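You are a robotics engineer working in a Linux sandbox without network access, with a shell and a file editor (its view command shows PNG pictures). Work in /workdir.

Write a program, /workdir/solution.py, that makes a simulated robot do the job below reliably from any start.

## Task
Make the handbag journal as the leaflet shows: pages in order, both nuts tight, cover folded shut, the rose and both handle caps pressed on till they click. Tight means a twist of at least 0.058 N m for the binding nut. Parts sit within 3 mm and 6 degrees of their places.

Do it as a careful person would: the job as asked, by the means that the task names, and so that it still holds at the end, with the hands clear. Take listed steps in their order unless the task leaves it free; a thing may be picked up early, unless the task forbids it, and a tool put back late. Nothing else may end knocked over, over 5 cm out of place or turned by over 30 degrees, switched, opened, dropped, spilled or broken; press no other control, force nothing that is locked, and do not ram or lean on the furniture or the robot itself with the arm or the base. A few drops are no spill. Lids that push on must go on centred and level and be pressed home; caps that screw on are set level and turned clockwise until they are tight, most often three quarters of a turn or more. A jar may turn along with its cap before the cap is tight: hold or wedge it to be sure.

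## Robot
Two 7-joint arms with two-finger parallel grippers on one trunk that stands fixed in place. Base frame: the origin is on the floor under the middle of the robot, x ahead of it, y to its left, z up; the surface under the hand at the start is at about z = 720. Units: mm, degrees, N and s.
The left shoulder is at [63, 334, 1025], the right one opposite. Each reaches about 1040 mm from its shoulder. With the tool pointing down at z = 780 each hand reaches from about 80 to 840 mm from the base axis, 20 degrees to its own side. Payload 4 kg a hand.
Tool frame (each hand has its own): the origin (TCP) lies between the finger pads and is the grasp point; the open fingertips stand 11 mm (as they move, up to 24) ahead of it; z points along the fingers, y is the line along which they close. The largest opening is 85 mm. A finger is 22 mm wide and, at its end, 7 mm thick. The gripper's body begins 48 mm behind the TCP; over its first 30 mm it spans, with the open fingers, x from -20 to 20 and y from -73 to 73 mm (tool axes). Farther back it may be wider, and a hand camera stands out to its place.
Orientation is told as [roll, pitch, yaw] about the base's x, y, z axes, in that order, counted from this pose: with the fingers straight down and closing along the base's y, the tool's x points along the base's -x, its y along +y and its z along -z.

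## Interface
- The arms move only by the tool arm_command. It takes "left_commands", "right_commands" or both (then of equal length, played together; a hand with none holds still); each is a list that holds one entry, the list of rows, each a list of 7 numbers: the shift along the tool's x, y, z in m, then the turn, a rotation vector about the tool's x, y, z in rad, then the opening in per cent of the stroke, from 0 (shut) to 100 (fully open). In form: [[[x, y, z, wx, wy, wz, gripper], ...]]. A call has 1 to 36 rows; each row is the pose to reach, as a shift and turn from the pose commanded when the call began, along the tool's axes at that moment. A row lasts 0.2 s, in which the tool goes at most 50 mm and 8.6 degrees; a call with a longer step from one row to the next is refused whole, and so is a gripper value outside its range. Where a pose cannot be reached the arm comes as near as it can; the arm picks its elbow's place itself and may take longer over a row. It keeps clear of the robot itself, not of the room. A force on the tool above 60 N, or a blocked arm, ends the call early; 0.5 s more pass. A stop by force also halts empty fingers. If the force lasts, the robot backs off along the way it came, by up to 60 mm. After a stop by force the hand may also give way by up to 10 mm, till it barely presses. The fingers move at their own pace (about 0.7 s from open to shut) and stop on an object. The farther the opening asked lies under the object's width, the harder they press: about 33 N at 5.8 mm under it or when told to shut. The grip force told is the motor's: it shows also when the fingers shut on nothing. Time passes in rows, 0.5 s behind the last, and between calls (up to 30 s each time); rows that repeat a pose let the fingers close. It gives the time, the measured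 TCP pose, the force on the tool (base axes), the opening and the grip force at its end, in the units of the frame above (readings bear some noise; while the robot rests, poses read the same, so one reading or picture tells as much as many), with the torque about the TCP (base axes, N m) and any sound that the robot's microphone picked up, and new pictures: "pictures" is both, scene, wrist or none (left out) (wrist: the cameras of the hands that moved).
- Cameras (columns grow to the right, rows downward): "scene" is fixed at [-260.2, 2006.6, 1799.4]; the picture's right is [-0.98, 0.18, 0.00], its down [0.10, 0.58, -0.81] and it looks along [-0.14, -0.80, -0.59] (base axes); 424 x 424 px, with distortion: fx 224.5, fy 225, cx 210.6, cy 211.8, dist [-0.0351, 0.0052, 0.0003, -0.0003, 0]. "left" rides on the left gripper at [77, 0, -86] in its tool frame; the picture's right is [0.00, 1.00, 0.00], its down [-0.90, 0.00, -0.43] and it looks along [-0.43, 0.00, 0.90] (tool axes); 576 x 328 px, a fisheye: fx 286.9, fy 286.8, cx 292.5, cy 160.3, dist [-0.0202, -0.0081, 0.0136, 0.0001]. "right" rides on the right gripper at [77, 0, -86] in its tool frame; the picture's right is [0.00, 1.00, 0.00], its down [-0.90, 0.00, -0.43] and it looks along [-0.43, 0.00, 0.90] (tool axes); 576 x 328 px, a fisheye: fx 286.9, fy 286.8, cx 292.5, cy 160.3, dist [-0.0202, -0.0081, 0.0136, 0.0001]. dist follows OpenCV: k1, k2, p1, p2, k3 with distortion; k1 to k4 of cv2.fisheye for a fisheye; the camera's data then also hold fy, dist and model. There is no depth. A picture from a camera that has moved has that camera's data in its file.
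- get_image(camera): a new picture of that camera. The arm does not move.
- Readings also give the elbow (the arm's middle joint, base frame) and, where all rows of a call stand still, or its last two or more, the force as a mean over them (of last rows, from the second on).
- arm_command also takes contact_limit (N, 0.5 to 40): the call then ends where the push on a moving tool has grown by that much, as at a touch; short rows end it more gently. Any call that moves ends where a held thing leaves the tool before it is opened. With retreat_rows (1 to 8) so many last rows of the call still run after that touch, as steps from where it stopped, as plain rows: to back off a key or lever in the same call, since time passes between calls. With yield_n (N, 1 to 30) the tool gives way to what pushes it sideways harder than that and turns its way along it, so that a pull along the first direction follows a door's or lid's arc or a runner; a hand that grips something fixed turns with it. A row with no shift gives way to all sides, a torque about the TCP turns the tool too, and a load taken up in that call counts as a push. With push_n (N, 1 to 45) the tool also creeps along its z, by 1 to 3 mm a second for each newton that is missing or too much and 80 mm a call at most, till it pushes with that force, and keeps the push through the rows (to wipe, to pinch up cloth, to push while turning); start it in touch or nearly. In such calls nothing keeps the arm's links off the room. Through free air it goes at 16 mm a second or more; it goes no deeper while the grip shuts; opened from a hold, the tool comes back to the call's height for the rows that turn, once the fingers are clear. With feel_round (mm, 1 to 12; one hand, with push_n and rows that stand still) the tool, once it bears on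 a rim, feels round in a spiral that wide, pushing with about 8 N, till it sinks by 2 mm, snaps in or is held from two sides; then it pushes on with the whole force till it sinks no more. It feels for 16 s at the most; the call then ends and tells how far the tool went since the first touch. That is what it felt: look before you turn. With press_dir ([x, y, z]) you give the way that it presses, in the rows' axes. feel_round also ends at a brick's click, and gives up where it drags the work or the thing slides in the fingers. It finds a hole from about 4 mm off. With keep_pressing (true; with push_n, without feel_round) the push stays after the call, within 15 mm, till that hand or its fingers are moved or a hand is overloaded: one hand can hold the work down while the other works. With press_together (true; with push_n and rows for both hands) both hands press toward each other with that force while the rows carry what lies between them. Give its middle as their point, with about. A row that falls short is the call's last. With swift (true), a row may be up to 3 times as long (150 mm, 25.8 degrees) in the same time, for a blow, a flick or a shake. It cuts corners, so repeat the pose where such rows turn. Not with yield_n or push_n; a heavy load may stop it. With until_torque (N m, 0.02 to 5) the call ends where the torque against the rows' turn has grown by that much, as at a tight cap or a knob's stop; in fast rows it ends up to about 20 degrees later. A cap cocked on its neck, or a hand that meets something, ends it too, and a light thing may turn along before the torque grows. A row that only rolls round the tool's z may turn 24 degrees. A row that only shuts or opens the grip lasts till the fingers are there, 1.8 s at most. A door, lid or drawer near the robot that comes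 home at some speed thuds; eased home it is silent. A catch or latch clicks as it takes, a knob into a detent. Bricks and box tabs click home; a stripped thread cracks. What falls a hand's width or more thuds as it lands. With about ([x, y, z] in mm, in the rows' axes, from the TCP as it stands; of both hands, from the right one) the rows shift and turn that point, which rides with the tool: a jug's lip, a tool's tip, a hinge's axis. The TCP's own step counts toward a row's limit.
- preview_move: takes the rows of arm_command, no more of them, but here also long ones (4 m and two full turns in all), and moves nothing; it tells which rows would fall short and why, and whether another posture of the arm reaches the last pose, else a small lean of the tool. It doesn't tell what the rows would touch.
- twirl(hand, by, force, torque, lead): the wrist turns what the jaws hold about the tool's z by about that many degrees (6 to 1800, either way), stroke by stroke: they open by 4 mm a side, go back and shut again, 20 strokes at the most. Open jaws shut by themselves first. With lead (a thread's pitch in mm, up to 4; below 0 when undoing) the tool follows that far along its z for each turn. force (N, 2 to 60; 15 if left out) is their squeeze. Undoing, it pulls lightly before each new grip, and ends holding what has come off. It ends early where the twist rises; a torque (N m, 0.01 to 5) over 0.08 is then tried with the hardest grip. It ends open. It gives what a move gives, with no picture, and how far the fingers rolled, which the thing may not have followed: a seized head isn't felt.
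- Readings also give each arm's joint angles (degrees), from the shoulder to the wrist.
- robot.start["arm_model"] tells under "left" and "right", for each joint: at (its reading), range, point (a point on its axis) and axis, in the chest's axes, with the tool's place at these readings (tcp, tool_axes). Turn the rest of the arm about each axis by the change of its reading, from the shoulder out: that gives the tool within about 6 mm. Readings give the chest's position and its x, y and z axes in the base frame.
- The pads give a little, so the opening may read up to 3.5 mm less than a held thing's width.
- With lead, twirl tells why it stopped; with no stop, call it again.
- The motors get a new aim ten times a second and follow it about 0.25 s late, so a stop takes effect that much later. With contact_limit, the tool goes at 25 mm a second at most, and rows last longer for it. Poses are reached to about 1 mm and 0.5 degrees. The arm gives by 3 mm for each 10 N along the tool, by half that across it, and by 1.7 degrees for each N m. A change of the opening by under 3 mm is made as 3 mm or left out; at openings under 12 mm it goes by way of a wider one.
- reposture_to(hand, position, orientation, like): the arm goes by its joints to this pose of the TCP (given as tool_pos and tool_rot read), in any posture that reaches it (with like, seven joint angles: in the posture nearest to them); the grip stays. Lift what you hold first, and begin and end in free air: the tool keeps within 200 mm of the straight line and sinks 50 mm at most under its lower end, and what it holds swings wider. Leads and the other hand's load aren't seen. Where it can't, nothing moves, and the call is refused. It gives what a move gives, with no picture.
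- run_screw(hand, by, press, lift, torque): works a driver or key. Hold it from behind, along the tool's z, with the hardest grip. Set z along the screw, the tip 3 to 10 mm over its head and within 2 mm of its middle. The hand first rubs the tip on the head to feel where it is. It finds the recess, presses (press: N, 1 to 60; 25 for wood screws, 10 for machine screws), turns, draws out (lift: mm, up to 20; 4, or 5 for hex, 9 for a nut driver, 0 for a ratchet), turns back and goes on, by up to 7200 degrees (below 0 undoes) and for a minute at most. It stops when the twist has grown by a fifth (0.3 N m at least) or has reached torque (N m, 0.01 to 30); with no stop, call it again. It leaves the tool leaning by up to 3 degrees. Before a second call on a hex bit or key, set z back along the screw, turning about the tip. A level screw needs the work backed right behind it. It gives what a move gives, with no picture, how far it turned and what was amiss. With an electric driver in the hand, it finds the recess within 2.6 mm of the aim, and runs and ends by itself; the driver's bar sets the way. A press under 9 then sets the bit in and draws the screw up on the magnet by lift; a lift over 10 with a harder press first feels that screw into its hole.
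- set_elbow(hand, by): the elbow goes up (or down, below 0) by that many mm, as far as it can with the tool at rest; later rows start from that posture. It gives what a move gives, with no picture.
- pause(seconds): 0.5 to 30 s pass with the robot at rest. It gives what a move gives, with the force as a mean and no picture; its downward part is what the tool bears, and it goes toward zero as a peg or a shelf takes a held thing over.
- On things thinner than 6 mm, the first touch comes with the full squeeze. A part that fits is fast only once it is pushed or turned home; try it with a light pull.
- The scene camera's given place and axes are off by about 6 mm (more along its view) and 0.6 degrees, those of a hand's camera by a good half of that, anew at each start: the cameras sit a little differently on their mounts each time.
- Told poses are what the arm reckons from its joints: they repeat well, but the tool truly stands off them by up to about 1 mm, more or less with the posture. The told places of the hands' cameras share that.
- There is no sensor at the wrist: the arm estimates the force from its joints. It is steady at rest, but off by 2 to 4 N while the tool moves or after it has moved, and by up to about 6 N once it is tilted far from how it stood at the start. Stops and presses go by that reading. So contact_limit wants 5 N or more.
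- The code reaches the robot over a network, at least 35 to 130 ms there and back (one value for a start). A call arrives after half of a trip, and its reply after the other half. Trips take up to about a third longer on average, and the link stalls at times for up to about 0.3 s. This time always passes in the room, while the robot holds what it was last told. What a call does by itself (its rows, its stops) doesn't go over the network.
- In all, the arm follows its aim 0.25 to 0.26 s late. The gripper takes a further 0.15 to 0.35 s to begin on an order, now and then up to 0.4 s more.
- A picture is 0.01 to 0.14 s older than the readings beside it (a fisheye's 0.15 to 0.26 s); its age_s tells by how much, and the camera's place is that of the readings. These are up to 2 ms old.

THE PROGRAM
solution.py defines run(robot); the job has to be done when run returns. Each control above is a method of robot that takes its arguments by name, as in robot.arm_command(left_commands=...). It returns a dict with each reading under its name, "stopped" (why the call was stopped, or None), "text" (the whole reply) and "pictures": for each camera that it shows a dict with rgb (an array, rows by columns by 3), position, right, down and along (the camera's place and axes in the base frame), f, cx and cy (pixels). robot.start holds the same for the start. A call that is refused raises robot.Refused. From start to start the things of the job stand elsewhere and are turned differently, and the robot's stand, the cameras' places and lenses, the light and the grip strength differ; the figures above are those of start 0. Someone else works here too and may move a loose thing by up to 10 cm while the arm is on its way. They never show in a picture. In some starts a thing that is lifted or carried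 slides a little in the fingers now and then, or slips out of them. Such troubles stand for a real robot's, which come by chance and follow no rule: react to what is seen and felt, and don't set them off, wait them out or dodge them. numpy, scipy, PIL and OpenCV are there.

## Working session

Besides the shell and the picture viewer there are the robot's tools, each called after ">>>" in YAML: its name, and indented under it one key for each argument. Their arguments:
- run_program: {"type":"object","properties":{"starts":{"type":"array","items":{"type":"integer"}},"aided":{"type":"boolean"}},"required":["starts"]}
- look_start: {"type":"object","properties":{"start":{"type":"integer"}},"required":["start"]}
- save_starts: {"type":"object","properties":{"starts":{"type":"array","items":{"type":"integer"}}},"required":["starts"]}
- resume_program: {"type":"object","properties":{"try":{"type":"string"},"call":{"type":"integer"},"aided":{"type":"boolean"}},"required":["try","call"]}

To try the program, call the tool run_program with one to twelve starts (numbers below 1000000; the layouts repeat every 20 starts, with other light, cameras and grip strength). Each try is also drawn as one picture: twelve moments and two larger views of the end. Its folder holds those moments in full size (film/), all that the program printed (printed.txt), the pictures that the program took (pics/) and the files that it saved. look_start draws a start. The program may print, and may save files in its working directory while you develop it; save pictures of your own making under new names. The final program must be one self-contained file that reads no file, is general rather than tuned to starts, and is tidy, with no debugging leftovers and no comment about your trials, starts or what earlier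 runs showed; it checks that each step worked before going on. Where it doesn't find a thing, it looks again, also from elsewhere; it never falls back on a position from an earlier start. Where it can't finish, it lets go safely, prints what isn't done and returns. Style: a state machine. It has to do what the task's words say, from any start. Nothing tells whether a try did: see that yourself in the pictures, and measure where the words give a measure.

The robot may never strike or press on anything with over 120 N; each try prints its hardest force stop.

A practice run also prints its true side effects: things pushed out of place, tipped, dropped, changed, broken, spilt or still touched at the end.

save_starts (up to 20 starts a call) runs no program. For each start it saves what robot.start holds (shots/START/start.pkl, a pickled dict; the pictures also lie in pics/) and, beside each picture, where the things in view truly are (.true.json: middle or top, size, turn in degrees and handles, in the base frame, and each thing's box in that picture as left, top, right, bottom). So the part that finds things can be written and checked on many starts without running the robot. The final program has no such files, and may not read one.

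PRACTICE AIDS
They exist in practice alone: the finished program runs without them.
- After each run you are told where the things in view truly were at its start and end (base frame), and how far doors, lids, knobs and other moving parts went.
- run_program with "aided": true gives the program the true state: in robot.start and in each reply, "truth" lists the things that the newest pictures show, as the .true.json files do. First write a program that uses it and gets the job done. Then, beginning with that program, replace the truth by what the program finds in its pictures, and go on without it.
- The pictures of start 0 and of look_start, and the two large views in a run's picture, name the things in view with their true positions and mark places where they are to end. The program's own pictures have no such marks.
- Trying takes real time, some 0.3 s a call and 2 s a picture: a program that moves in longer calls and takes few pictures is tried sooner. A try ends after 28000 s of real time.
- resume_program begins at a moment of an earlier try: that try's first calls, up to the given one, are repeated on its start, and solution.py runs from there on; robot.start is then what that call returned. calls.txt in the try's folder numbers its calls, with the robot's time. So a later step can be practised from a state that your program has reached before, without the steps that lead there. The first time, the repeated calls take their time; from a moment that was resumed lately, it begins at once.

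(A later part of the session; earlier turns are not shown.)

>>> run_program:
  starts: [200,201,202,203,204,205,206,207,208,209,210,211]

```text
start 200: the program ran to its end; ended at 1159 s after 534 calls; force stops 0; side effects: none; picture: runs/032_start200/film.png
truly, at the start (base frame, mm): journal cover middle [594.0, 155.0, 753.0], turned 91.0 degrees; board page middle [430.0, 54.0, 735.0], turned -88.0 degrees; board page middle [438.0, -130.0, 735.0], turned -88.0 degrees; board page middle [423.0, 239.0, 735.0], turned -88.0 degrees; board page middle [434.0, -38.0, 735.0], turned -88.0 degrees; board page middle [427.0, 147.0, 735.0], turned -88.0 degrees; bead handle middle [603.0, -210.0, 735.0], turned -134.0 degrees; binding nut middle [355.0, 300.0, 730.0], turned 81.0 degrees; binding nut middle [587.0, 418.0, 730.0], turned 59.0 degrees; rose button middle [547.0, 356.0, 732.0], turned 138.0 degrees; handle cap middle [439.0, -237.0, 732.0], turned 16.0 degrees; handle cap middle [382.0, -252.0, 732.0], turned 133.0 degrees; page rest middle [431.0, 50.0, 730.0], turned -88.0 degrees; journal cover flap middle [591.0, 262.0, 734.0], turned to -0.0 degrees (shut 90.0, open 0.0); project board middle [525.0, 58.0, 723.0], turned -88.0 degrees; journal cover front panel middle [597.0, 32.0, 735.0], turned to -0.0 degrees (shut 90.0, open 0.0)
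truly, at the end (base frame, mm): journal cover middle [599.0, 42.0, 752.0], turned -85.0 degrees; bead handle middle [606.0, -40.0, 739.0], turned -85.0 degrees; rose button middle [601.0, 20.0, 769.0], turned -141.0 degrees; handle rest middle [589.0, -255.0, 730.0], turned -88.0 degrees
truly, parts that move: journal cover flap turns from 90 (shut) to 0 (open) degrees: -0 at the start, -0.1 to 99 on the way, 93.1 at the end; journal cover front panel turns from 90 (shut) to 0 (open) degrees: -0 at the start, -0.1 to 98.6 on the way, 90.1 at the end; journal cover top strip turns from 90 (shut) to 0 (open) degrees: -0.1 at the start, -0.1 to 101 on the way, 86.3 at the end; journal cover spine turns from 90 (shut) to 0 (open) degrees: -0 at the start, -0 to 97.5 on the way, 89.5 at the end
SURVEY@0 SEAT_COVE@3 SEAT_COVE@20 CALIBRATE@21 SEAT_COVE@50 CALIBRATE@51 STACK_PAG@51 STACK_PAG@69 STACK_PAG@86 STACK_PAG@103 Trouble while stacking the pages: the left arm stopped: stopped in row 3 (left hand): the held thing left the tool; the commanded pose is now the measured one
STACK_PAG@113 STACK_PAG@130 STACK_PAG@147 SET_NUTS@147 SET_NUTS@170 SET_NUTS@197 TIGHTEN_N@197 TIGHTEN_N@252 TIGHTEN_N@302 MAKE_ROOM@302 MAKE_ROOM@327 FOLD_FRON@337 FOLD_FLAP@371 Trouble while folding the flap: the flap does not lie shut over the clasp post
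FOLD_FLAP@391 PRESS_ROS@409 LAY_HANDL@435 LAY_HANDL@452 PRESS_CAP@454 PRESS_CAP@487 PRESS_CAP@523 CHECK@523 The journal is finished.
end 534 1159.2 real 3490

start 201: the program ran to its end; ended at 1817 s after 784 calls; force stops 0; side effects: none; picture: runs/032_start201/film.png
truly, at the start (base frame, mm): journal cover middle [593.0, 350.0, 749.0], turned 80.0 degrees; board page middle [437.0, 194.0, 735.0], turned -90.0 degrees; board page middle [436.0, 9.0, 735.0], turned -90.0 degrees; board page middle [438.0, 379.0, 735.0], turned -90.0 degrees; board page middle [437.0, 101.0, 735.0], turned -90.0 degrees; board page middle [438.0, 286.0, 735.0], turned -90.0 degrees; bead handle middle [580.0, -165.0, 733.0], turned -59.0 degrees; binding nut middle [525.0, 474.0, 730.0], turned 47.0 degrees; binding nut middle [658.0, 515.0, 730.0], turned 75.0 degrees; rose button middle [379.0, 491.0, 732.0], turned 118.0 degrees; handle cap middle [527.0, 14.0, 732.0], turned 103.0 degrees; handle cap middle [407.0, -104.0, 732.0], turned 50.0 degrees; journal cover flap middle [612.0, 454.0, 727.0], turned to 1.3 degrees (shut 90.0, open 0.0); page rest middle [437.0, 190.0, 730.0], turned -90.0 degrees; journal cover top strip middle [604.0, 413.0, 728.0], turned to 2.7 degrees (shut 90.0, open 0.0); handle rest middle [581.0, -123.0, 730.0], turned -90.0 degrees
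truly, at the end (base frame, mm): journal cover middle [607.0, 171.0, 752.0], turned -86.0 degrees; bead handle middle [611.0, 89.0, 739.0], turned -86.0 degrees; rose button middle [608.0, 149.0, 769.0], turned 47.0 degrees; page rest middle [438.0, 190.0, 730.0], turned -90.0 degrees; journal cover spine middle [604.0, 221.0, 747.0], turned to 92.0 degrees (shut 90.0, open 0.0); project board middle [534.0, 193.0, 723.0], turned -90.0 degrees; journal cover front panel middle [606.0, 175.0, 761.0], turned to 87.7 degrees (shut 90.0, open 0.0); pressing block middle [612.0, 190.0, 730.0], turned -89.0 degrees
truly, parts that move: journal cover flap turns from 90 (shut) to 0 (open) degrees: 1.3 at the start, -0.1 to 99.2 on the way, 93.1 at the end; journal cover top strip turns from 90 (shut) to 0 (open) degrees: 2.7 at the start, -0.1 to 93.8 on the way, 86.2 at the end; journal cover spine turns from 90 (shut) to 0 (open) degrees: -0.9 at the start, -0.9 to 96.8 on the way, 92 at the end; journal cover front panel turns from 90 (shut) to 0 (open) degrees: -0.4 at the start, -0.5 to 95.5 on the way, 87.7 at the end
SURVEY@0 SEAT_COVE@3 SEAT_COVE@21 CALIBRATE@22 SEAT_COVE@51 CALIBRATE@52 STACK_PAG@52 STACK_PAG@76 STACK_PAG@93 STACK_PAG@110 STACK_PAG@127 STACK_PAG@144 SET_NUTS@144 SET_NUTS@167 Trouble while setting the nuts on their posts: the nut is not where it was
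SET_NUTS@201 Trouble while setting the nuts on their posts: the nut is not where it was
SET_NUTS@213 Trouble while setting the nuts on their posts: the nut is not where it was
SET_NUTS@225 SET_NUTS@328 TIGHTEN_N@328 TIGHTEN_N@383 TIGHTEN_N@433 MAKE_ROOM@433 Trouble while making room to fold: no loose rose was found
MAKE_ROOM@569 FOLD_FRON@587 FOLD_FLAP@621 PRESS_ROS@641 LAY_HANDL@695 LAY_HANDL@712 PRESS_CAP@714 PRESS_CAP@750 PRESS_CAP@773 CHECK@773 The journal is finished.
end 784 1817.3 real 4164

start 202: the program ran to its end; ended at 1479 s after 669 calls; force stops 0; side effects: none; picture: runs/032_start202/film.png
truly, at the start (base frame, mm): journal cover middle [544.0, 44.0, 751.0], turned 97.0 degrees; board page middle [380.0, -86.0, 735.0], turned -90.0 degrees; board page middle [382.0, -271.0, 735.0], turned -90.0 degrees; board page middle [379.0, 99.0, 735.0], turned -90.0 degrees; board page middle [381.0, -179.0, 735.0], turned -90.0 degrees; board page middle [380.0, 6.0, 735.0], turned -90.0 degrees; bead handle middle [539.0, -269.0, 736.0], turned 162.0 degrees; binding nut middle [366.0, 249.0, 730.0], turned -30.0 degrees; binding nut middle [521.0, 249.0, 730.0], turned -84.0 degrees; rose button middle [417.0, 216.0, 732.0], turned 17.0 degrees; handle cap middle [406.0, -326.0, 732.0], turned 78.0 degrees; handle cap middle [336.0, -423.0, 732.0], turned -16.0 degrees; journal cover front panel middle [558.0, -79.0, 740.0], turned to -0.3 degrees (shut 90.0, open 0.0); pressing block middle [545.0, -90.0, 730.0], turned -90.0 degrees; journal cover flap middle [532.0, 149.0, 728.0], turned to 0.5 degrees (shut 90.0, open 0.0); project board middle [475.0, -86.0, 723.0], turned -90.0 degrees
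truly, at the end (base frame, mm): journal cover middle [559.0, -100.0, 752.0], turned -88.0 degrees; bead handle middle [560.0, -182.0, 739.0], turned -89.0 degrees; rose button middle [559.0, -122.0, 769.0], turned 93.0 degrees; handle rest middle [528.0, -402.0, 730.0], turned -90.0 degrees; journal cover top strip middle [560.0, -152.0, 748.0], turned to 86.3 degrees (shut 90.0, open 0.0); journal cover flap middle [559.0, -125.0, 763.0], turned to 93.1 degrees (shut 90.0, open 0.0)
truly, parts that move: journal cover front panel turns from 90 (shut) to 0 (open) degrees: -0.3 at the start, -0.3 to 94.9 on the way, 88.7 at the end; journal cover flap turns from 90 (shut) to 0 (open) degrees: 0.5 at the start, -0.1 to 99.2 on the way, 93.1 at the end; journal cover top strip turns from 90 (shut) to 0 (open) degrees: 0.9 at the start, -0.1 to 93.9 on the way, 86.3 at the end; journal cover spine turns from 90 (shut) to 0 (open) degrees: -0.8 at the start, -0.9 to 96.6 on the way, 91 at the end
SURVEY@0 SEAT_COVE@3 SEAT_COVE@19 SEAT_COVE@39 CALIBRATE@41 SEAT_COVE@70 CALIBRATE@71 STACK_PAG@71 STACK_PAG@92 STACK_PAG@109 STACK_PAG@126 STACK_PAG@143 STACK_PAG@160 SET_NUTS@160 SET_NUTS@183 Trouble while setting the nuts on their posts: no loose nut was found
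SET_NUTS@365 SET_NUTS@387 TIGHTEN_N@387 TIGHTEN_N@442 TIGHTEN_N@492 MAKE_ROOM@492 FOLD_FRON@506 FOLD_FLAP@540 PRESS_ROS@559 LAY_HANDL@584 LAY_HANDL@601 PRESS_CAP@603 PRESS_CAP@625 PRESS_CAP@658 CHECK@658 The journal is finished.
end 669 1478.7 real 3545

start 203: the program ran to its end; ended at 1375 s after 621 calls; force stops 0; side effects: none; picture: runs/032_start203/film.png
truly, at the start (base frame, mm): journal cover middle [494.0, 74.0, 753.0], turned 93.0 degrees; board page middle [337.0, 118.0, 735.0], turned -90.0 degrees; board page middle [336.0, -67.0, 735.0], turned -90.0 degrees; board page middle [338.0, 303.0, 735.0], turned -90.0 degrees; board page middle [337.0, 26.0, 735.0], turned -90.0 degrees; board page middle [337.0, 211.0, 735.0], turned -90.0 degrees; bead handle middle [546.0, -192.0, 734.0], turned 120.0 degrees; binding nut middle [351.0, 355.0, 730.0], turned -61.0 degrees; binding nut middle [565.0, 413.0, 730.0], turned -40.0 degrees; rose button middle [396.0, 466.0, 732.0], turned 75.0 degrees; handle cap middle [344.0, -192.0, 732.0], turned -134.0 degrees; handle cap middle [289.0, -219.0, 732.0], turned -174.0 degrees; journal cover spine middle [497.0, 10.0, 735.0], turned to -0.0 degrees (shut 90.0, open 0.0); journal cover front panel middle [500.0, -49.0, 734.0], turned to -0.1 degrees (shut 90.0, open 0.0); page rest middle [337.0, 114.0, 730.0], turned -90.0 degrees; project board middle [432.0, 118.0, 723.0], turned -90.0 degrees
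truly, at the end (base frame, mm): journal cover middle [511.0, 95.0, 752.0], turned -89.0 degrees; bead handle middle [513.0, 13.0, 739.0], turned -89.0 degrees; rose button middle [511.0, 73.0, 769.0], turned 166.0 degrees; handle cap middle [580.0, 62.0, 747.0], turned -63.0 degrees; handle cap middle [444.0, 60.0, 747.0], turned -175.0 degrees; journal cover spine middle [510.0, 146.0, 747.0], turned to 92.8 degrees (shut 90.0, open 0.0); pressing block middle [506.0, 117.0, 730.0], turned -90.0 degrees; journal cover front panel middle [511.0, 99.0, 761.0], turned to 86.9 degrees (shut 90.0, open 0.0); project board middle [432.0, 118.0, 723.0], turned -90.0 degrees; journal cover flap middle [511.0, 71.0, 763.0], turned to 93.1 degrees (shut 90.0, open 0.0); handbag journal leaflet middle [722.0, 162.0, 853.0], turned -93.0 degrees; page rest middle [337.0, 114.0, 730.0], turned -90.0 degrees
truly, parts that move: journal cover spine turns from 90 (shut) to 0 (open) degrees: -0 at the start, -0 to 101.2 on the way, 92.8 at the end; journal cover front panel turns from 90 (shut) to 0 (open) degrees: -0.1 at the start, -0.2 to 94.3 on the way, 86.9 at the end; journal cover flap turns from 90 (shut) to 0 (open) degrees: 0 at the start, -0.1 to 99.2 on the way, 93.1 at the end; journal cover top strip turns from 90 (shut) to 0 (open) degrees: 0 at the start, -0.1 to 93.6 on the way, 86.3 at the end
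SURVEY@0 SEAT_COVE@2 SEAT_COVE@20 CALIBRATE@22 SEAT_COVE@51 CALIBRATE@52 STACK_PAG@52 Trouble while stacking the pages: the left arm stopped: stopped in row 3 (left hand): the held thing left the tool; the commanded pose is now the measured one
STACK_PAG@64 STACK_PAG@81 STACK_PAG@98 Trouble while stacking the pages: the green page has slid in the fingers
STACK_PAG@114 STACK_PAG@132 STACK_PAG@149 STACK_PAG@166 SET_NUTS@166 SET_NUTS@189 SET_NUTS@333 TIGHTEN_N@333 TIGHTEN_N@388 TIGHTEN_N@438 MAKE_ROOM@438 FOLD_FRON@452 FOLD_FLAP@485 PRESS_ROS@504 LAY_HANDL@531 LAY_HANDL@549 PRESS_CAP@551 PRESS_CAP@573 PRESS_CAP@597 CHECK@597 Trouble while checking the finished journal: a cap is not on its pin
PRESS_CAP@606 Trouble while pressing the caps on: no loose cap was found
PRESS_CAP@612 Trouble while pressing the caps on: the right arm stopped: out of reach
PRESS_CAP@613 Trouble while pressing the caps on: the right arm stopped: out of reach
PRESS_CAP@614 Trouble while pressing the caps on: the right arm stopped: out of reach
PRESS_CAP@615 Trouble while pressing the caps on: the right arm stopped: out of reach
PRESS_CAP@616 Trouble while pressing the caps on: the right arm stopped: out of reach
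PRESS_CAP@617 Trouble while pressing the caps on: the right arm stopped: out of reach
PRESS_CAP@618 Trouble while pressing the caps on: the right arm stopped: out of reach
end 621 1375.1 real 3542
QUIT

start 204: the program ran to its end; ended at 1112 s after 513 calls; force stops 0; side effects: none; picture: runs/032_start204/film.png
truly, at the start (base frame, mm): journal cover middle [554.0, 60.0, 753.0], turned -91.0 degrees; board page middle [389.0, 83.0, 735.0], turned -91.0 degrees; board page middle [387.0, -102.0, 735.0], turned -91.0 degrees; board page middle [392.0, 268.0, 735.0], turned -91.0 degrees; board page middle [388.0, -10.0, 735.0], turned -91.0 degrees; board page middle [390.0, 175.0, 735.0], turned -91.0 degrees; bead handle middle [561.0, -229.0, 736.0], turned -151.0 degrees; binding nut middle [425.0, 364.0, 730.0], turned 59.0 degrees; binding nut middle [577.0, 252.0, 730.0], turned 157.0 degrees; rose button middle [387.0, 410.0, 732.0], turned 40.0 degrees; handle cap middle [415.0, -282.0, 732.0], turned 89.0 degrees; handle cap middle [372.0, -302.0, 732.0], turned 54.0 degrees; journal cover flap middle [552.0, -47.0, 735.0], turned to -0.0 degrees (shut 90.0, open 0.0); journal cover top strip middle [553.0, -5.0, 735.0], turned to -0.0 degrees (shut 90.0, open 0.0); handle rest middle [530.0, -235.0, 730.0], turned -91.0 degrees; journal cover front panel middle [555.0, 183.0, 735.0], turned to -0.0 degrees (shut 90.0, open 0.0)
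truly, at the end (base frame, mm): journal cover middle [558.0, 62.0, 752.0], turned -89.0 degrees; bead handle middle [560.0, -19.0, 739.0], turned -89.0 degrees; rose button middle [559.0, 40.0, 769.0], turned 130.0 degrees; handle rest middle [531.0, -235.0, 730.0], turned -91.0 degrees
truly, parts that move: journal cover flap turns from 90 (shut) to 0 (open) degrees: -0 at the start, -0.1 to 99.1 on the way, 93.1 at the end; journal cover top strip turns from 90 (shut) to 0 (open) degrees: -0 at the start, -0.1 to 93.2 on the way, 86.2 at the end; journal cover front panel turns from 90 (shut) to 0 (open) degrees: -0 at the start, -0.1 to 92.5 on the way, 87.4 at the end; journal cover spine turns from 90 (shut) to 0 (open) degrees: 0 at the start, 0 to 97.4 on the way, 92.2 at the end
SURVEY@0 SEAT_COVE@2 CALIBRATE@3 SEAT_COVE@32 CALIBRATE@33 STACK_PAG@33 STACK_PAG@51 STACK_PAG@68 STACK_PAG@85 STACK_PAG@102 STACK_PAG@119 SET_NUTS@119 SET_NUTS@143 SET_NUTS@205 TIGHTEN_N@205 TIGHTEN_N@260 TIGHTEN_N@310 MAKE_ROOM@310 MAKE_ROOM@335 FOLD_FRON@345 FOLD_FLAP@380 PRESS_ROS@400 LAY_HANDL@437 LAY_HANDL@454 PRESS_CAP@456 PRESS_CAP@479 PRESS_CAP@502 CHECK@502 The journal is finished.
end 513 1112.2 real 3320

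start 205: the program ran to its end; ended at 1177 s after 534 calls; force stops 0; side effects: none; picture: runs/032_start205/film.png
truly, at the start (base frame, mm): journal cover middle [595.0, 59.0, 753.0], turned -90.0 degrees; board page middle [430.0, 80.0, 735.0], turned -90.0 degrees; board page middle [430.0, -105.0, 735.0], turned -90.0 degrees; board page middle [430.0, 265.0, 735.0], turned -90.0 degrees; board page middle [430.0, -12.0, 735.0], turned -90.0 degrees; board page middle [430.0, 173.0, 735.0], turned -90.0 degrees; bead handle middle [584.0, -284.0, 732.0], turned -47.0 degrees; binding nut middle [450.0, 314.0, 730.0], turned -73.0 degrees; binding nut middle [602.0, 394.0, 730.0], turned 108.0 degrees; rose button middle [535.0, 270.0, 732.0], turned -22.0 degrees; handle cap middle [569.0, -145.0, 732.0], turned -36.0 degrees; handle cap middle [369.0, -259.0, 732.0], turned 87.0 degrees; journal cover front panel middle [595.0, 182.0, 735.0], turned to -0.0 degrees (shut 90.0, open 0.0); journal cover spine middle [595.0, 123.0, 735.0], turned to 0.0 degrees (shut 90.0, open 0.0); handle rest middle [575.0, -236.0, 730.0], turned -90.0 degrees; journal cover flap middle [595.0, -48.0, 735.0], turned to -0.0 degrees (shut 90.0, open 0.0)
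truly, at the end (base frame, mm): journal cover middle [602.0, 61.0, 752.0], turned -89.0 degrees; bead handle middle [602.0, -22.0, 739.0], turned -89.0 degrees; rose button middle [602.0, 39.0, 769.0], turned 54.0 degrees; handle rest middle [576.0, -236.0, 730.0], turned -90.0 degrees
truly, parts that move: journal cover front panel turns from 90 (shut) to 0 (open) degrees: -0 at the start, -0.1 to 98.6 on the way, 90.4 at the end; journal cover spine turns from 90 (shut) to 0 (open) degrees: 0 at the start, 0 to 97.2 on the way, 89.3 at the end; journal cover flap turns from 90 (shut) to 0 (open) degrees: -0 at the start, -0.1 to 99 on the way, 93.1 at the end; journal cover top strip turns from 90 (shut) to 0 (open) degrees: -0 at the start, -0.1 to 102 on the way, 86.3 at the end
SURVEY@0 SEAT_COVE@2 CALIBRATE@3 SEAT_COVE@32 CALIBRATE@33 STACK_PAG@33 STACK_PAG@51 STACK_PAG@68 STACK_PAG@85 STACK_PAG@102 STACK_PAG@119 SET_NUTS@119 SET_NUTS@142 Trouble while setting the nuts on their posts: the nut is not where it was
SET_NUTS@174 SET_NUTS@223 TIGHTEN_N@223 TIGHTEN_N@278 TIGHTEN_N@328 MAKE_ROOM@328 FOLD_FRON@340 FOLD_FLAP@373 Trouble while folding the flap: the flap does not lie shut over the clasp post
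FOLD_FLAP@393 Trouble while folding the flap: the flap does not lie shut over the clasp post
FOLD_FLAP@412 PRESS_ROS@431 LAY_HANDL@456 LAY_HANDL@473 PRESS_CAP@475 PRESS_CAP@500 PRESS_CAP@523 CHECK@523 The journal is finished.
end 534 1176.6 real 3435

start 206: the program ran to its end; ended at 1110 s after 501 calls; force stops 0; side effects: none; picture: runs/032_start206/film.png
truly, at the start (base frame, mm): journal cover middle [512.0, 49.0, 753.0], turned -90.0 degrees; board page middle [347.0, 70.0, 735.0], turned -90.0 degrees; board page middle [347.0, -115.0, 735.0], turned -90.0 degrees; board page middle [347.0, 255.0, 735.0], turned -90.0 degrees; board page middle [347.0, -22.0, 735.0], turned -90.0 degrees; board page middle [347.0, 163.0, 735.0], turned -90.0 degrees; bead handle middle [492.0, -233.0, 738.0], turned -90.0 degrees; binding nut middle [339.0, 335.0, 730.0], turned 73.0 degrees; binding nut middle [590.0, 316.0, 730.0], turned -96.0 degrees; rose button middle [308.0, 392.0, 732.0], turned 0.0 degrees; handle cap middle [263.0, -363.0, 726.0], turned -38.0 degrees; handle cap middle [294.0, -292.0, 732.0], turned 83.0 degrees; journal cover flap middle [512.0, -58.0, 735.0], turned to -0.0 degrees (shut 90.0, open 0.0); journal cover top strip middle [512.0, -16.0, 735.0], turned to -0.0 degrees (shut 90.0, open 0.0); handbag journal leaflet middle [749.0, -25.0, 853.0], turned -90.0 degrees; pressing block middle [512.0, 66.0, 730.0], turned -90.0 degrees
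truly, at the end (base frame, mm): journal cover middle [516.0, 54.0, 752.0], turned -89.0 degrees; bead handle middle [518.0, -28.0, 739.0], turned -89.0 degrees; rose button middle [516.0, 32.0, 769.0], turned 90.0 degrees; handle rest middle [493.0, -246.0, 730.0], turned -90.0 degrees
truly, parts that move: journal cover flap turns from 90 (shut) to 0 (open) degrees: -0 at the start, -0.1 to 99 on the way, 93.1 at the end; journal cover top strip turns from 90 (shut) to 0 (open) degrees: -0 at the start, -0.3 to 86.7 on the way, 86.3 at the end; journal cover front panel turns from 90 (shut) to 0 (open) degrees: -0 at the start, -0.1 to 98.3 on the way, 90.8 at the end; journal cover spine turns from 90 (shut) to 0 (open) degrees: 0 at the start, 0 to 96.9 on the way, 88.8 at the end
SURVEY@0 SEAT_COVE@2 CALIBRATE@3 SEAT_COVE@32 CALIBRATE@33 STACK_PAG@33 STACK_PAG@51 STACK_PAG@68 STACK_PAG@85 STACK_PAG@102 STACK_PAG@119 SET_NUTS@119 SET_NUTS@142 SET_NUTS@201 TIGHTEN_N@201 TIGHTEN_N@256 TIGHTEN_N@306 MAKE_ROOM@306 FOLD_FRON@320 FOLD_FLAP@353 PRESS_ROS@372 LAY_HANDL@398 LAY_HANDL@415 PRESS_CAP@417 PRESS_CAP@450 PRESS_CAP@490 CHECK@490 The journal is finished.
end 501 1110.3 real 3326

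start 207: the program ran to its end; ended at 1206 s after 587 calls; force stops 0; side effects: none; picture: runs/032_start207/film.png
truly, at the start (base frame, mm): journal cover middle [501.0, -74.0, 753.0], turned -89.0 degrees; board page middle [336.0, -56.0, 735.0], turned -89.0 degrees; board page middle [339.0, -241.0, 735.0], turned -89.0 degrees; board page middle [333.0, 129.0, 735.0], turned -89.0 degrees; board page middle [337.0, -148.0, 735.0], turned -89.0 degrees; board page middle [334.0, 37.0, 735.0], turned -89.0 degrees; bead handle middle [472.0, -311.0, 735.0], turned -44.0 degrees; binding nut middle [432.0, 294.0, 730.0], turned 74.0 degrees; binding nut middle [535.0, 270.0, 730.0], turned 159.0 degrees; rose button middle [446.0, 222.0, 732.0], turned 166.0 degrees; handle cap middle [251.0, -66.0, 726.0], turned -38.0 degrees; handle cap middle [292.0, -308.0, 732.0], turned 143.0 degrees; journal cover flap middle [503.0, -181.0, 735.0], turned to -0.0 degrees (shut 90.0, open 0.0); journal cover top strip middle [502.0, -139.0, 735.0], turned to -0.0 degrees (shut 90.0, open 0.0); handle rest middle [486.0, -369.0, 730.0], turned -89.0 degrees; pressing block middle [501.0, -57.0, 730.0], turned -89.0 degrees
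truly, at the end (base frame, mm): journal cover middle [508.0, -74.0, 752.0], turned -88.0 degrees; bead handle middle [511.0, -156.0, 739.0], turned -88.0 degrees; rose button middle [509.0, -96.0, 769.0], turned -132.0 degrees; handle cap middle [441.0, -110.0, 747.0], turned -76.0 degrees; handle rest middle [487.0, -369.0, 730.0], turned -89.0 degrees; journal cover top strip middle [510.0, -126.0, 748.0], turned to 86.2 degrees (shut 90.0, open 0.0)
truly, parts that move: journal cover flap turns from 90 (shut) to 0 (open) degrees: -0 at the start, -0.1 to 99.1 on the way, 93.1 at the end; journal cover top strip turns from 90 (shut) to 0 (open) degrees: -0 at the start, -0.1 to 93.4 on the way, 86.2 at the end; journal cover front panel turns from 90 (shut) to 0 (open) degrees: -0 at the start, -0.1 to 92.9 on the way, 87.2 at the end; journal cover spine turns from 90 (shut) to 0 (open) degrees: 0 at the start, 0 to 99 on the way, 92.4 at the end
SURVEY@0 SEAT_COVE@2 CALIBRATE@3 SEAT_COVE@32 CALIBRATE@33 STACK_PAG@33 STACK_PAG@54 STACK_PAG@71 STACK_PAG@88 STACK_PAG@105 STACK_PAG@122 SET_NUTS@122 SET_NUTS@146 SET_NUTS@168 TIGHTEN_N@168 TIGHTEN_N@223 TIGHTEN_N@273 MAKE_ROOM@273 MAKE_ROOM@299 FOLD_FRON@309 FOLD_FLAP@343 PRESS_ROS@362 LAY_HANDL@388 LAY_HANDL@405 PRESS_CAP@407 PRESS_CAP@429 Trouble while pressing the caps on: the cap is not where it was
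PRESS_CAP@441 Trouble while pressing the caps on: the right arm stopped: stopped in row 9 (right hand): the held thing left the tool; the commanded pose is now the measured one
PRESS_CAP@460 Trouble while pressing the caps on: the fingers met something before they were round the part
PRESS_CAP@476 Trouble while pressing the caps on: the fingers met something before they were round the part
PRESS_CAP@490 Trouble while pressing the caps on: the fingers met something before they were round the part
PRESS_CAP@504 Trouble while pressing the caps on: the fingers met something before they were round the part
PRESS_CAP@529 PRESS_CAP@576 CHECK@576 The journal is finished.
end 587 1206.1 real 3306

start 208: the program ran to its end; ended at 972 s after 451 calls; force stops 0; side effects: none; picture: runs/032_start208/film.png
truly, at the start (base frame, mm): journal cover middle [546.0, -7.0, 753.0], turned -91.0 degrees; board page middle [381.0, 16.0, 735.0], turned -91.0 degrees; board page middle [379.0, -169.0, 735.0], turned -91.0 degrees; board page middle [384.0, 201.0, 735.0], turned -91.0 degrees; board page middle [380.0, -76.0, 735.0], turned -91.0 degrees; board page middle [382.0, 109.0, 735.0], turned -91.0 degrees; bead handle middle [584.0, -339.0, 734.0], turned 88.0 degrees; binding nut middle [464.0, 348.0, 730.0], turned 134.0 degrees; binding nut middle [576.0, 340.0, 730.0], turned 16.0 degrees; rose button middle [509.0, 351.0, 732.0], turned 39.0 degrees; handle cap middle [374.0, -295.0, 732.0], turned 97.0 degrees; handle cap middle [391.0, -348.0, 732.0], turned 165.0 degrees; journal cover flap middle [544.0, -114.0, 735.0], turned to -0.0 degrees (shut 90.0, open 0.0); handle rest middle [522.0, -302.0, 730.0], turned -91.0 degrees; journal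 cover top strip middle [545.0, -72.0, 735.0], turned to -0.0 degrees (shut 90.0, open 0.0); journal cover front panel middle [548.0, 116.0, 735.0], turned to -0.0 degrees (shut 90.0, open 0.0)
truly, at the end (base frame, mm): journal cover middle [553.0, -4.0, 752.0], turned -90.0 degrees; bead handle middle [552.0, -87.0, 739.0], turned -90.0 degrees; rose button middle [553.0, -26.0, 769.0], turned 112.0 degrees; handle rest middle [523.0, -302.0, 730.0], turned -91.0 degrees
truly, parts that move: journal cover flap turns from 90 (shut) to 0 (open) degrees: -0 at the start, -0.1 to 99.1 on the way, 93 at the end; journal cover top strip turns from 90 (shut) to 0 (open) degrees: -0 at the start, -0.1 to 93.9 on the way, 86.3 at the end; journal cover front panel turns from 90 (shut) to 0 (open) degrees: -0 at the start, -0.1 to 97.8 on the way, 89 at the end; journal cover spine turns from 90 (shut) to 0 (open) degrees: 0 at the start, 0 to 97.1 on the way, 90.6 at the end
SURVEY@0 SEAT_COVE@2 CALIBRATE@3 SEAT_COVE@32 CALIBRATE@33 STACK_PAG@33 STACK_PAG@51 STACK_PAG@68 STACK_PAG@85 STACK_PAG@102 STACK_PAG@119 SET_NUTS@119 SET_NUTS@142 SET_NUTS@168 TIGHTEN_N@168 TIGHTEN_N@223 TIGHTEN_N@273 MAKE_ROOM@273 FOLD_FRON@285 FOLD_FLAP@319 PRESS_ROS@339 LAY_HANDL@365 LAY_HANDL@382 PRESS_CAP@384 PRESS_CAP@418 PRESS_CAP@440 CHECK@440 The journal is finished.
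end 451 971.9 real 3150

start 209: the program ran to its end; ended at 1203 s after 564 calls; force stops 0; side effects: none; picture: runs/032_start209/film.png
truly, at the start (base frame, mm): journal cover middle [604.0, 58.0, 753.0], turned -90.0 degrees; board page middle [439.0, 80.0, 735.0], turned -90.0 degrees; board page middle [438.0, -105.0, 735.0], turned -90.0 degrees; board page middle [441.0, 265.0, 735.0], turned -90.0 degrees; board page middle [439.0, -12.0, 735.0], turned -90.0 degrees; board page middle [440.0, 173.0, 735.0], turned -90.0 degrees; bead handle middle [654.0, -300.0, 729.0], turned 153.0 degrees; binding nut middle [382.0, 380.0, 730.0], turned 115.0 degrees; binding nut middle [657.0, 404.0, 730.0], turned -100.0 degrees; rose button middle [567.0, 434.0, 732.0], turned -138.0 degrees; handle cap middle [350.0, -234.0, 726.0], turned 125.0 degrees; handle cap middle [481.0, -292.0, 732.0], turned -50.0 degrees; journal cover front panel middle [605.0, 181.0, 735.0], turned to -0.0 degrees (shut 90.0, open 0.0); journal cover spine middle [604.0, 122.0, 735.0], turned to 0.0 degrees (shut 90.0, open 0.0); journal cover flap middle [603.0, -49.0, 735.0], turned to -0.0 degrees (shut 90.0, open 0.0); journal cover top strip middle [604.0, -7.0, 735.0], turned to -0.0 degrees (shut 90.0, open 0.0)
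truly, at the end (base frame, mm): journal cover middle [614.0, 61.0, 752.0], turned -89.0 degrees; bead handle middle [616.0, -21.0, 739.0], turned -89.0 degrees; rose button middle [614.0, 39.0, 769.0], turned -61.0 degrees; handle rest middle [583.0, -236.0, 730.0], turned -90.0 degrees
truly, parts that move: journal cover front panel turns from 90 (shut) to 0 (open) degrees: -0 at the start, -0.1 to 98.5 on the way, 90.7 at the end; journal cover spine turns from 90 (shut) to 0 (open) degrees: 0 at the start, 0 to 96.6 on the way, 88.9 at the end; journal cover flap turns from 90 (shut) to 0 (open) degrees: -0 at the start, -0.1 to 98.9 on the way, 93.1 at the end; journal cover top strip turns from 90 (shut) to 0 (open) degrees: -0 at the start, -0.6 to 101.9 on the way, 86.3 at the end
SURVEY@0 SEAT_COVE@2 CALIBRATE@3 SEAT_COVE@32 CALIBRATE@33 STACK_PAG@33 STACK_PAG@51 STACK_PAG@68 STACK_PAG@85 STACK_PAG@102 STACK_PAG@119 SET_NUTS@119 SET_NUTS@142 SET_NUTS@197 TIGHTEN_N@197 TIGHTEN_N@252 TIGHTEN_N@302 MAKE_ROOM@302 FOLD_FRON@315 FOLD_FLAP@349 Trouble while folding the flap: the flap does not lie shut over the clasp post
FOLD_FLAP@368 PRESS_ROS@387 LAY_HANDL@422 Trouble while laying the handle on its pins: the handle has slid in the fingers
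LAY_HANDL@440 Trouble while laying the handle on its pins: the handle has slid in the fingers
LAY_HANDL@458 Trouble while laying the handle on its pins: the fingers met something before they were round the part
LAY_HANDL@468 LAY_HANDL@485 PRESS_CAP@487 PRESS_CAP@520 PRESS_CAP@553 CHECK@553 The journal is finished.
end 564 1203.0 real 3512

start 210: the program ran to its end; ended at 1075 s after 488 calls; force stops 0; side effects: none; picture: runs/032_start210/film.png
truly, at the start (base frame, mm): journal cover middle [517.0, 242.0, 751.0], turned -88.0 degrees; board page middle [334.0, -7.0, 735.0], turned -90.0 degrees; board page middle [335.0, -192.0, 735.0], turned -90.0 degrees; board page middle [333.0, 178.0, 735.0], turned -90.0 degrees; board page middle [334.0, -100.0, 735.0], turned -90.0 degrees; board page middle [333.0, 85.0, 735.0], turned -90.0 degrees; bead handle middle [513.0, -267.0, 735.0], turned 117.0 degrees; binding nut middle [337.0, 350.0, 730.0], turned -21.0 degrees; rose button middle [347.0, 306.0, 732.0], turned -14.0 degrees; handle cap middle [272.0, -325.0, 732.0], turned 144.0 degrees; handle cap middle [315.0, -259.0, 732.0], turned 119.0 degrees; journal cover front panel middle [512.0, 365.0, 733.0], turned to -0.2 degrees (shut 90.0, open 0.0); page rest middle [334.0, -11.0, 730.0], turned -90.0 degrees; journal cover spine middle [513.0, 306.0, 733.0], turned to -0.2 degrees (shut 90.0, open 0.0); project board middle [429.0, -7.0, 723.0], turned -90.0 degrees; pressing block middle [499.0, -11.0, 730.0], turned -90.0 degrees
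truly, at the end (base frame, mm): journal cover middle [503.0, -28.0, 752.0], turned -89.0 degrees; bead handle middle [505.0, -111.0, 739.0], turned -89.0 degrees; rose button middle [503.0, -50.0, 769.0], turned 77.0 degrees; handle cap middle [572.0, -61.0, 747.0], turned 141.0 degrees; handle rest middle [481.0, -323.0, 730.0], turned -90.0 degrees
truly, parts that move: journal cover front panel turns from 90 (shut) to 0 (open) degrees: -0.2 at the start, -0.2 to 94.8 on the way, 87.5 at the end; journal cover spine turns from 90 (shut) to 0 (open) degrees: -0.2 at the start, -0.2 to 101 on the way, 92.1 at the end; journal cover top strip turns from 90 (shut) to 0 (open) degrees: -0.1 at the start, -0.1 to 93.9 on the way, 86.3 at the end; journal cover flap turns from 90 (shut) to 0 (open) degrees: -0 at the start, -0.1 to 99.2 on the way, 93.1 at the end
SURVEY@0 SEAT_COVE@4 SEAT_COVE@22 CALIBRATE@24 SEAT_COVE@53 CALIBRATE@54 STACK_PAG@54 STACK_PAG@72 STACK_PAG@89 STACK_PAG@106 STACK_PAG@123 STACK_PAG@140 SET_NUTS@140 SET_NUTS@163 SET_NUTS@188 TIGHTEN_N@188 TIGHTEN_N@243 TIGHTEN_N@293 MAKE_ROOM@293 MAKE_ROOM@317 FOLD_FRON@327 FOLD_FLAP@361 PRESS_ROS@380 LAY_HANDL@406 LAY_HANDL@423 PRESS_CAP@425 PRESS_CAP@449 PRESS_CAP@477 CHECK@477 The journal is finished.
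end 488 1074.8 real 3271

start 211: the program ran to its end; ended at 1168 s after 553 calls; force stops 0; side effects: none; picture: runs/032_start211/film.png
truly, at the start (base frame, mm): journal cover middle [552.0, 64.0, 749.0], turned 71.0 degrees; board page middle [386.0, -105.0, 735.0], turned -88.0 degrees; board page middle [392.0, -290.0, 735.0], turned -88.0 degrees; board page middle [381.0, 80.0, 735.0], turned -88.0 degrees; board page middle [389.0, -197.0, 735.0], turned -88.0 degrees; board page middle [384.0, -12.0, 735.0], turned -88.0 degrees; bead handle middle [545.0, -259.0, 736.0], turned 145.0 degrees; binding nut middle [478.0, 222.0, 730.0], turned 143.0 degrees; binding nut middle [592.0, 230.0, 730.0], turned -149.0 degrees; rose button middle [377.0, 251.0, 732.0], turned 136.0 degrees; handle cap middle [357.0, -437.0, 732.0], turned -165.0 degrees; handle cap middle [314.0, -392.0, 726.0], turned -94.0 degrees; journal cover flap middle [587.0, 164.0, 728.0], turned to 1.3 degrees (shut 90.0, open 0.0); journal cover top strip middle [573.0, 124.0, 728.0], turned to 2.8 degrees (shut 90.0, open 0.0); page rest middle [386.0, -109.0, 730.0], turned -88.0 degrees; journal cover front panel middle [511.0, -53.0, 738.0], turned to -0.5 degrees (shut 90.0, open 0.0)
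truly, at the end (base frame, mm): journal cover middle [561.0, -123.0, 752.0], turned -89.0 degrees; bead handle middle [562.0, -206.0, 739.0], turned -89.0 degrees; rose button middle [561.0, -145.0, 769.0], turned -161.0 degrees; handle cap middle [493.0, -159.0, 747.0], turned -97.0 degrees; handle rest middle [541.0, -417.0, 730.0], turned -88.0 degrees; journal cover top strip middle [562.0, -175.0, 748.0], turned to 86.3 degrees (shut 90.0, open 0.0); journal cover flap middle [561.0, -148.0, 763.0], turned to 93.1 degrees (shut 90.0, open 0.0); page rest middle [387.0, -109.0, 730.0], turned -88.0 degrees
truly, parts that move: journal cover flap turns from 90 (shut) to 0 (open) degrees: 1.3 at the start, -0.1 to 99 on the way, 93.1 at the end; journal cover top strip turns from 90 (shut) to 0 (open) degrees: 2.8 at the start, -0.8 to 93.8 on the way, 86.3 at the end; journal cover front panel turns from 90 (shut) to 0 (open) degrees: -0.5 at the start, -0.5 to 98.4 on the way, 90.4 at the end; journal cover spine turns from 90 (shut) to 0 (open) degrees: 0 at the start, 0 to 95.8 on the way, 89.3 at the end
SURVEY@0 SEAT_COVE@3 SEAT_COVE@19 SEAT_COVE@39 CALIBRATE@40 SEAT_COVE@69 CALIBRATE@70 STACK_PAG@70 STACK_PAG@88 STACK_PAG@105 STACK_PAG@122 STACK_PAG@139 STACK_PAG@156 SET_NUTS@156 Trouble while setting the nuts on their posts: the nut has slid in the fingers
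SET_NUTS@179 SET_NUTS@201 SET_NUTS@226 TIGHTEN_N@226 TIGHTEN_N@281 TIGHTEN_N@331 MAKE_ROOM@331 FOLD_FRON@343 FOLD_FLAP@378 PRESS_ROS@398 LAY_HANDL@424 LAY_HANDL@441 PRESS_CAP@443 PRESS_CAP@475 Trouble while pressing the caps on: the right arm stopped: stopped in row 6 (right hand): the held thing left the tool; the commanded pose is now the measured one
PRESS_CAP@505 PRESS_CAP@542 CHECK@542 The journal is finished.
end 553 1167.5 real 3413
```

```bash
cd /workdir
for s in 202 203; do echo == $s; awk '/== SET_NUTS/{c++} c==2' runs/032_start$s/log.txt | grep "leads\|fit_part\|XX\|==" | head -26 | sed -e 's/ [0-9]*s\]/]/' -e 's/  */ /g' -e 's/, /,/g' -e "s/'//g" | cut -c1-150; done
```

```text
== 202
[183] == SET_NUTS real 565
[185] leads nut V185 [(0.68,392,81),(0.61,402,214),(0.53,461,-46),(0.52,402,-46),(0.47,222,153),(0.46,393,107)]
[186] leads nut V186 [(0.68,392,81),(0.68,403,212),(0.53,462,-27),(0.53,461,-46),(0.52,402,-46),(0.5,395,34)]
[187] leads nut V187 [(1.3,520,248),(0.68,392,81),(0.68,403,212),(0.6,617,29),(0.53,462,-27),(0.53,461,-46)]
[192] fit_part [V189,V192] nut [520.95,248.84,732.0] -> [([522.6,249.2,734.3],0.0,0.0),0.27]
[198] fit_part [V189,V192,V195,V198] nut [520.95,248.84,732.0] -> [([520.0,248.3,719.0],0.0,0.0),0.15]
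[198] leads nut V189 [(1.22,520,248),(0.69,581,77),(0.68,392,81),(0.68,403,212),(0.6,617,29),(0.53,462,-27)]
[200] leads nut V200 [(0.73,460,13),(0.69,581,77),(0.68,392,81),(0.68,403,212),(0.65,273,-70),(0.63,392,-74)]
[201] leads nut V201 [(0.73,460,13),(0.69,581,77),(0.68,392,81),(0.68,403,212),(0.66,594,-346),(0.65,273,-70)]
[202] leads nut V202 [(0.87,497,-208),(0.8,392,-104),(0.73,460,13),(0.7,222,-209),(0.69,581,77),(0.68,392,81)]
[207] fit_part [V204,V207] nut [498.35,-209.79,732.0] -> [([501.8,-212.0,730.6],26.3,84.0),0.27]
[213] fit_part [V204,V207,V210,V213] nut [498.35,-209.79,732.0] -> [([495.4,-213.8,731.7],2.1,68.3),0.21]
[213] leads nut V204 [(0.8,392,-104),(0.73,498,-209),(0.73,460,13),(0.7,222,-209),(0.69,581,77),(0.68,392,81)]
[215] leads nut V215 [(0.81,533,-349),(0.8,392,-104),(0.78,496,-373),(0.73,498,-209),(0.73,460,13),(0.7,222,-209)]
[220] fit_part [V217,V220] nut [529.45,-352.0,732.0] -> [([540.3,-357.8,769.7],-0.3,89.0),0.32]
[223] fit_part [V217,V220,V222,V223] nut [529.45,-352.0,732.0] -> [([537.1,-349.2,775.5],-2.4,85.0),0.19]
[223] leads nut V217 [(0.86,541,-341),(0.82,529,-351),(0.8,392,-104),(0.78,496,-373),(0.73,498,-209),(0.73,460,13)]
[228] fit_part [V225,V228] nut [547.16,-348.85,732.0] -> [([544.2,-344.1,736.2],-95.1,89.5),0.24]
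[234] fit_part [V225,V228,V231,V234] nut [547.16,-348.85,732.0] -> [([542.7,-336.4,740.0],16.5,85.2),0.28]
[234] leads nut V225 [(0.84,572,-348),(0.82,529,-351),(0.82,547,-348),(0.8,392,-104),(0.78,496,-373),(0.73,498,-209)]
[240] fit_part [V237,V240] nut [577.85,-343.99,732.0] -> [([572.5,-337.8,739.4],-17.5,86.6),0.35]
[246] fit_part [V237,V240,V243,V246] nut [577.85,-343.99,732.0] -> [([572.3,-342.5,739.8],50.5,86.9),0.22]
[246] leads nut V237 [(0.89,528,-351),(0.82,547,-348),(0.8,392,-104),(0.78,496,-373),(0.76,590,-352),(0.73,498,-209)]
[252] fit_part [V249,V252] nut [543.41,-342.5,732.0] -> [([540.7,-345.6,753.4],4.4,73.8),0.29]
[257] fit_part [V249,V252,V255,V257] nut [543.41,-342.5,732.0] -> [([547.2,-343.9,736.7],13.1,85.6),0.23]
[257] leads nut V249 [(0.95,531,-350),(0.86,497,-373),(0.83,591,-352),(0.81,578,-342),(0.8,392,-104),(0.79,543,-342)]
== 203
[189] == SET_NUTS real 632
[191] leads nut V191 [(0.8,214,162),(0.72,383,459),(0.72,351,314),(0.69,20,445),(0.64,350,285),(0.62,324,-56)]
[192] leads nut V192 [(0.8,214,162),(0.79,366,-74),(0.72,383,459),(0.72,351,314),(0.69,20,445),(0.67,349,283)]
[193] leads nut V193 [(0.8,214,162),(0.79,366,-74),(0.78,419,210),(0.72,383,459),(0.72,351,314),(0.71,350,284)]
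[194] leads nut V194 [(0.97,560,-10),(0.8,214,162),(0.79,366,-74),(0.78,419,210),(0.72,383,459),(0.72,351,314)]
[199] fit_part [V196,V199] nut [562.29,-8.72,732.0] -> [([558.6,-11.0,736.1],4.9,106.8),0.26]
[205] fit_part [V196,V199,V202,V205] nut [562.29,-8.72,732.0] -> [([565.6,-12.0,734.7],-1.3,63.8),0.23]
[205] leads nut V196 [(0.96,562,-8),(0.88,562,-153),(0.86,546,-152),(0.8,214,162),(0.79,366,-74),(0.78,419,210)]
[211] fit_part [V208,V211] nut [562.18,-158.66,732.0] -> [([561.2,-163.0,776.1],-0.3,90.1),0.34]
[214] fit_part [V208,V211,V213,V214] nut [562.18,-158.66,732.0] -> [([556.9,-158.6,725.5],0.0,0.0),0.15]
[214] leads nut V208 [(0.93,536,-146),(0.87,488,-165),(0.84,561,-7),(0.8,214,162),(0.79,366,-74),(0.78,593,-153)]
[219] fit_part [V216,V219] nut [535.7,-144.85,732.0] -> [([536.6,-139.4,736.5],16.6,90.5),0.35]
[225] fit_part [V216,V219,V222,V225] nut [535.7,-144.85,732.0] -> [([541.8,-141.7,731.9],0.0,0.0),0.18]
[225] leads nut V216 [(0.97,490,-168),(0.91,535,-144),(0.9,563,-141),(0.86,607,-165),(0.84,561,-7),(0.82,594,-146)]
[231] fit_part [V228,V231] nut [489.16,-170.24,732.0] -> [([493.8,-172.9,734.4],-1.0,70.5),0.38]
[237] fit_part [V228,V231,V234,V237] nut [489.16,-170.24,732.0] -> [([496.0,-171.5,733.0],0.0,0.0),0.19]
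[237] leads nut V228 [(1.01,489,-170),(0.91,535,-144),(0.9,563,-141),(0.86,607,-165),(0.85,488,-216),(0.85,512,-163)]
[243] fit_part [V240,V243] nut [562.06,-142.11,732.0] -> [([566.0,-137.8,736.0],-12.6,90.4),0.33]
[249] fit_part [V240,V243,V246,V249] nut [562.06,-142.11,732.0] -> [([564.3,-145.4,736.2],-11.3,88.7),0.23]
[249] leads nut V240 [(0.94,490,-169),(0.89,562,-142),(0.88,540,-150),(0.87,594,-154),(0.86,607,-165),(0.85,488,-216)]
[255] fit_part [V252,V255] nut [593.54,-152.85,732.0] -> [([595.3,-159.3,733.0],-33.5,81.3),0.35]
[261] fit_part [V252,V255,V258,V261] nut [593.54,-152.85,732.0] -> [([595.3,-159.4,732.6],-32.2,80.3),0.21]
[261] leads nut V252 [(0.95,488,-164),(0.94,622,-189),(0.89,560,-7),(0.86,614,-171),(0.85,488,-216),(0.85,512,-163)]
[267] fit_part [V264,V267] nut [625.17,-188.28,732.0] -> [([624.1,-183.6,727.4],-48.9,84.4),0.32]
[273] fit_part [V264,V267,V270,V273] nut [625.17,-188.28,732.0] -> [([620.2,-189.9,721.0],0.0,0.0),0.18]
[273] leads nut V264 [(0.92,486,-165),(0.89,560,-7),(0.86,614,-171),(0.85,488,-216),(0.85,512,-163),(0.81,593,-151)]
```

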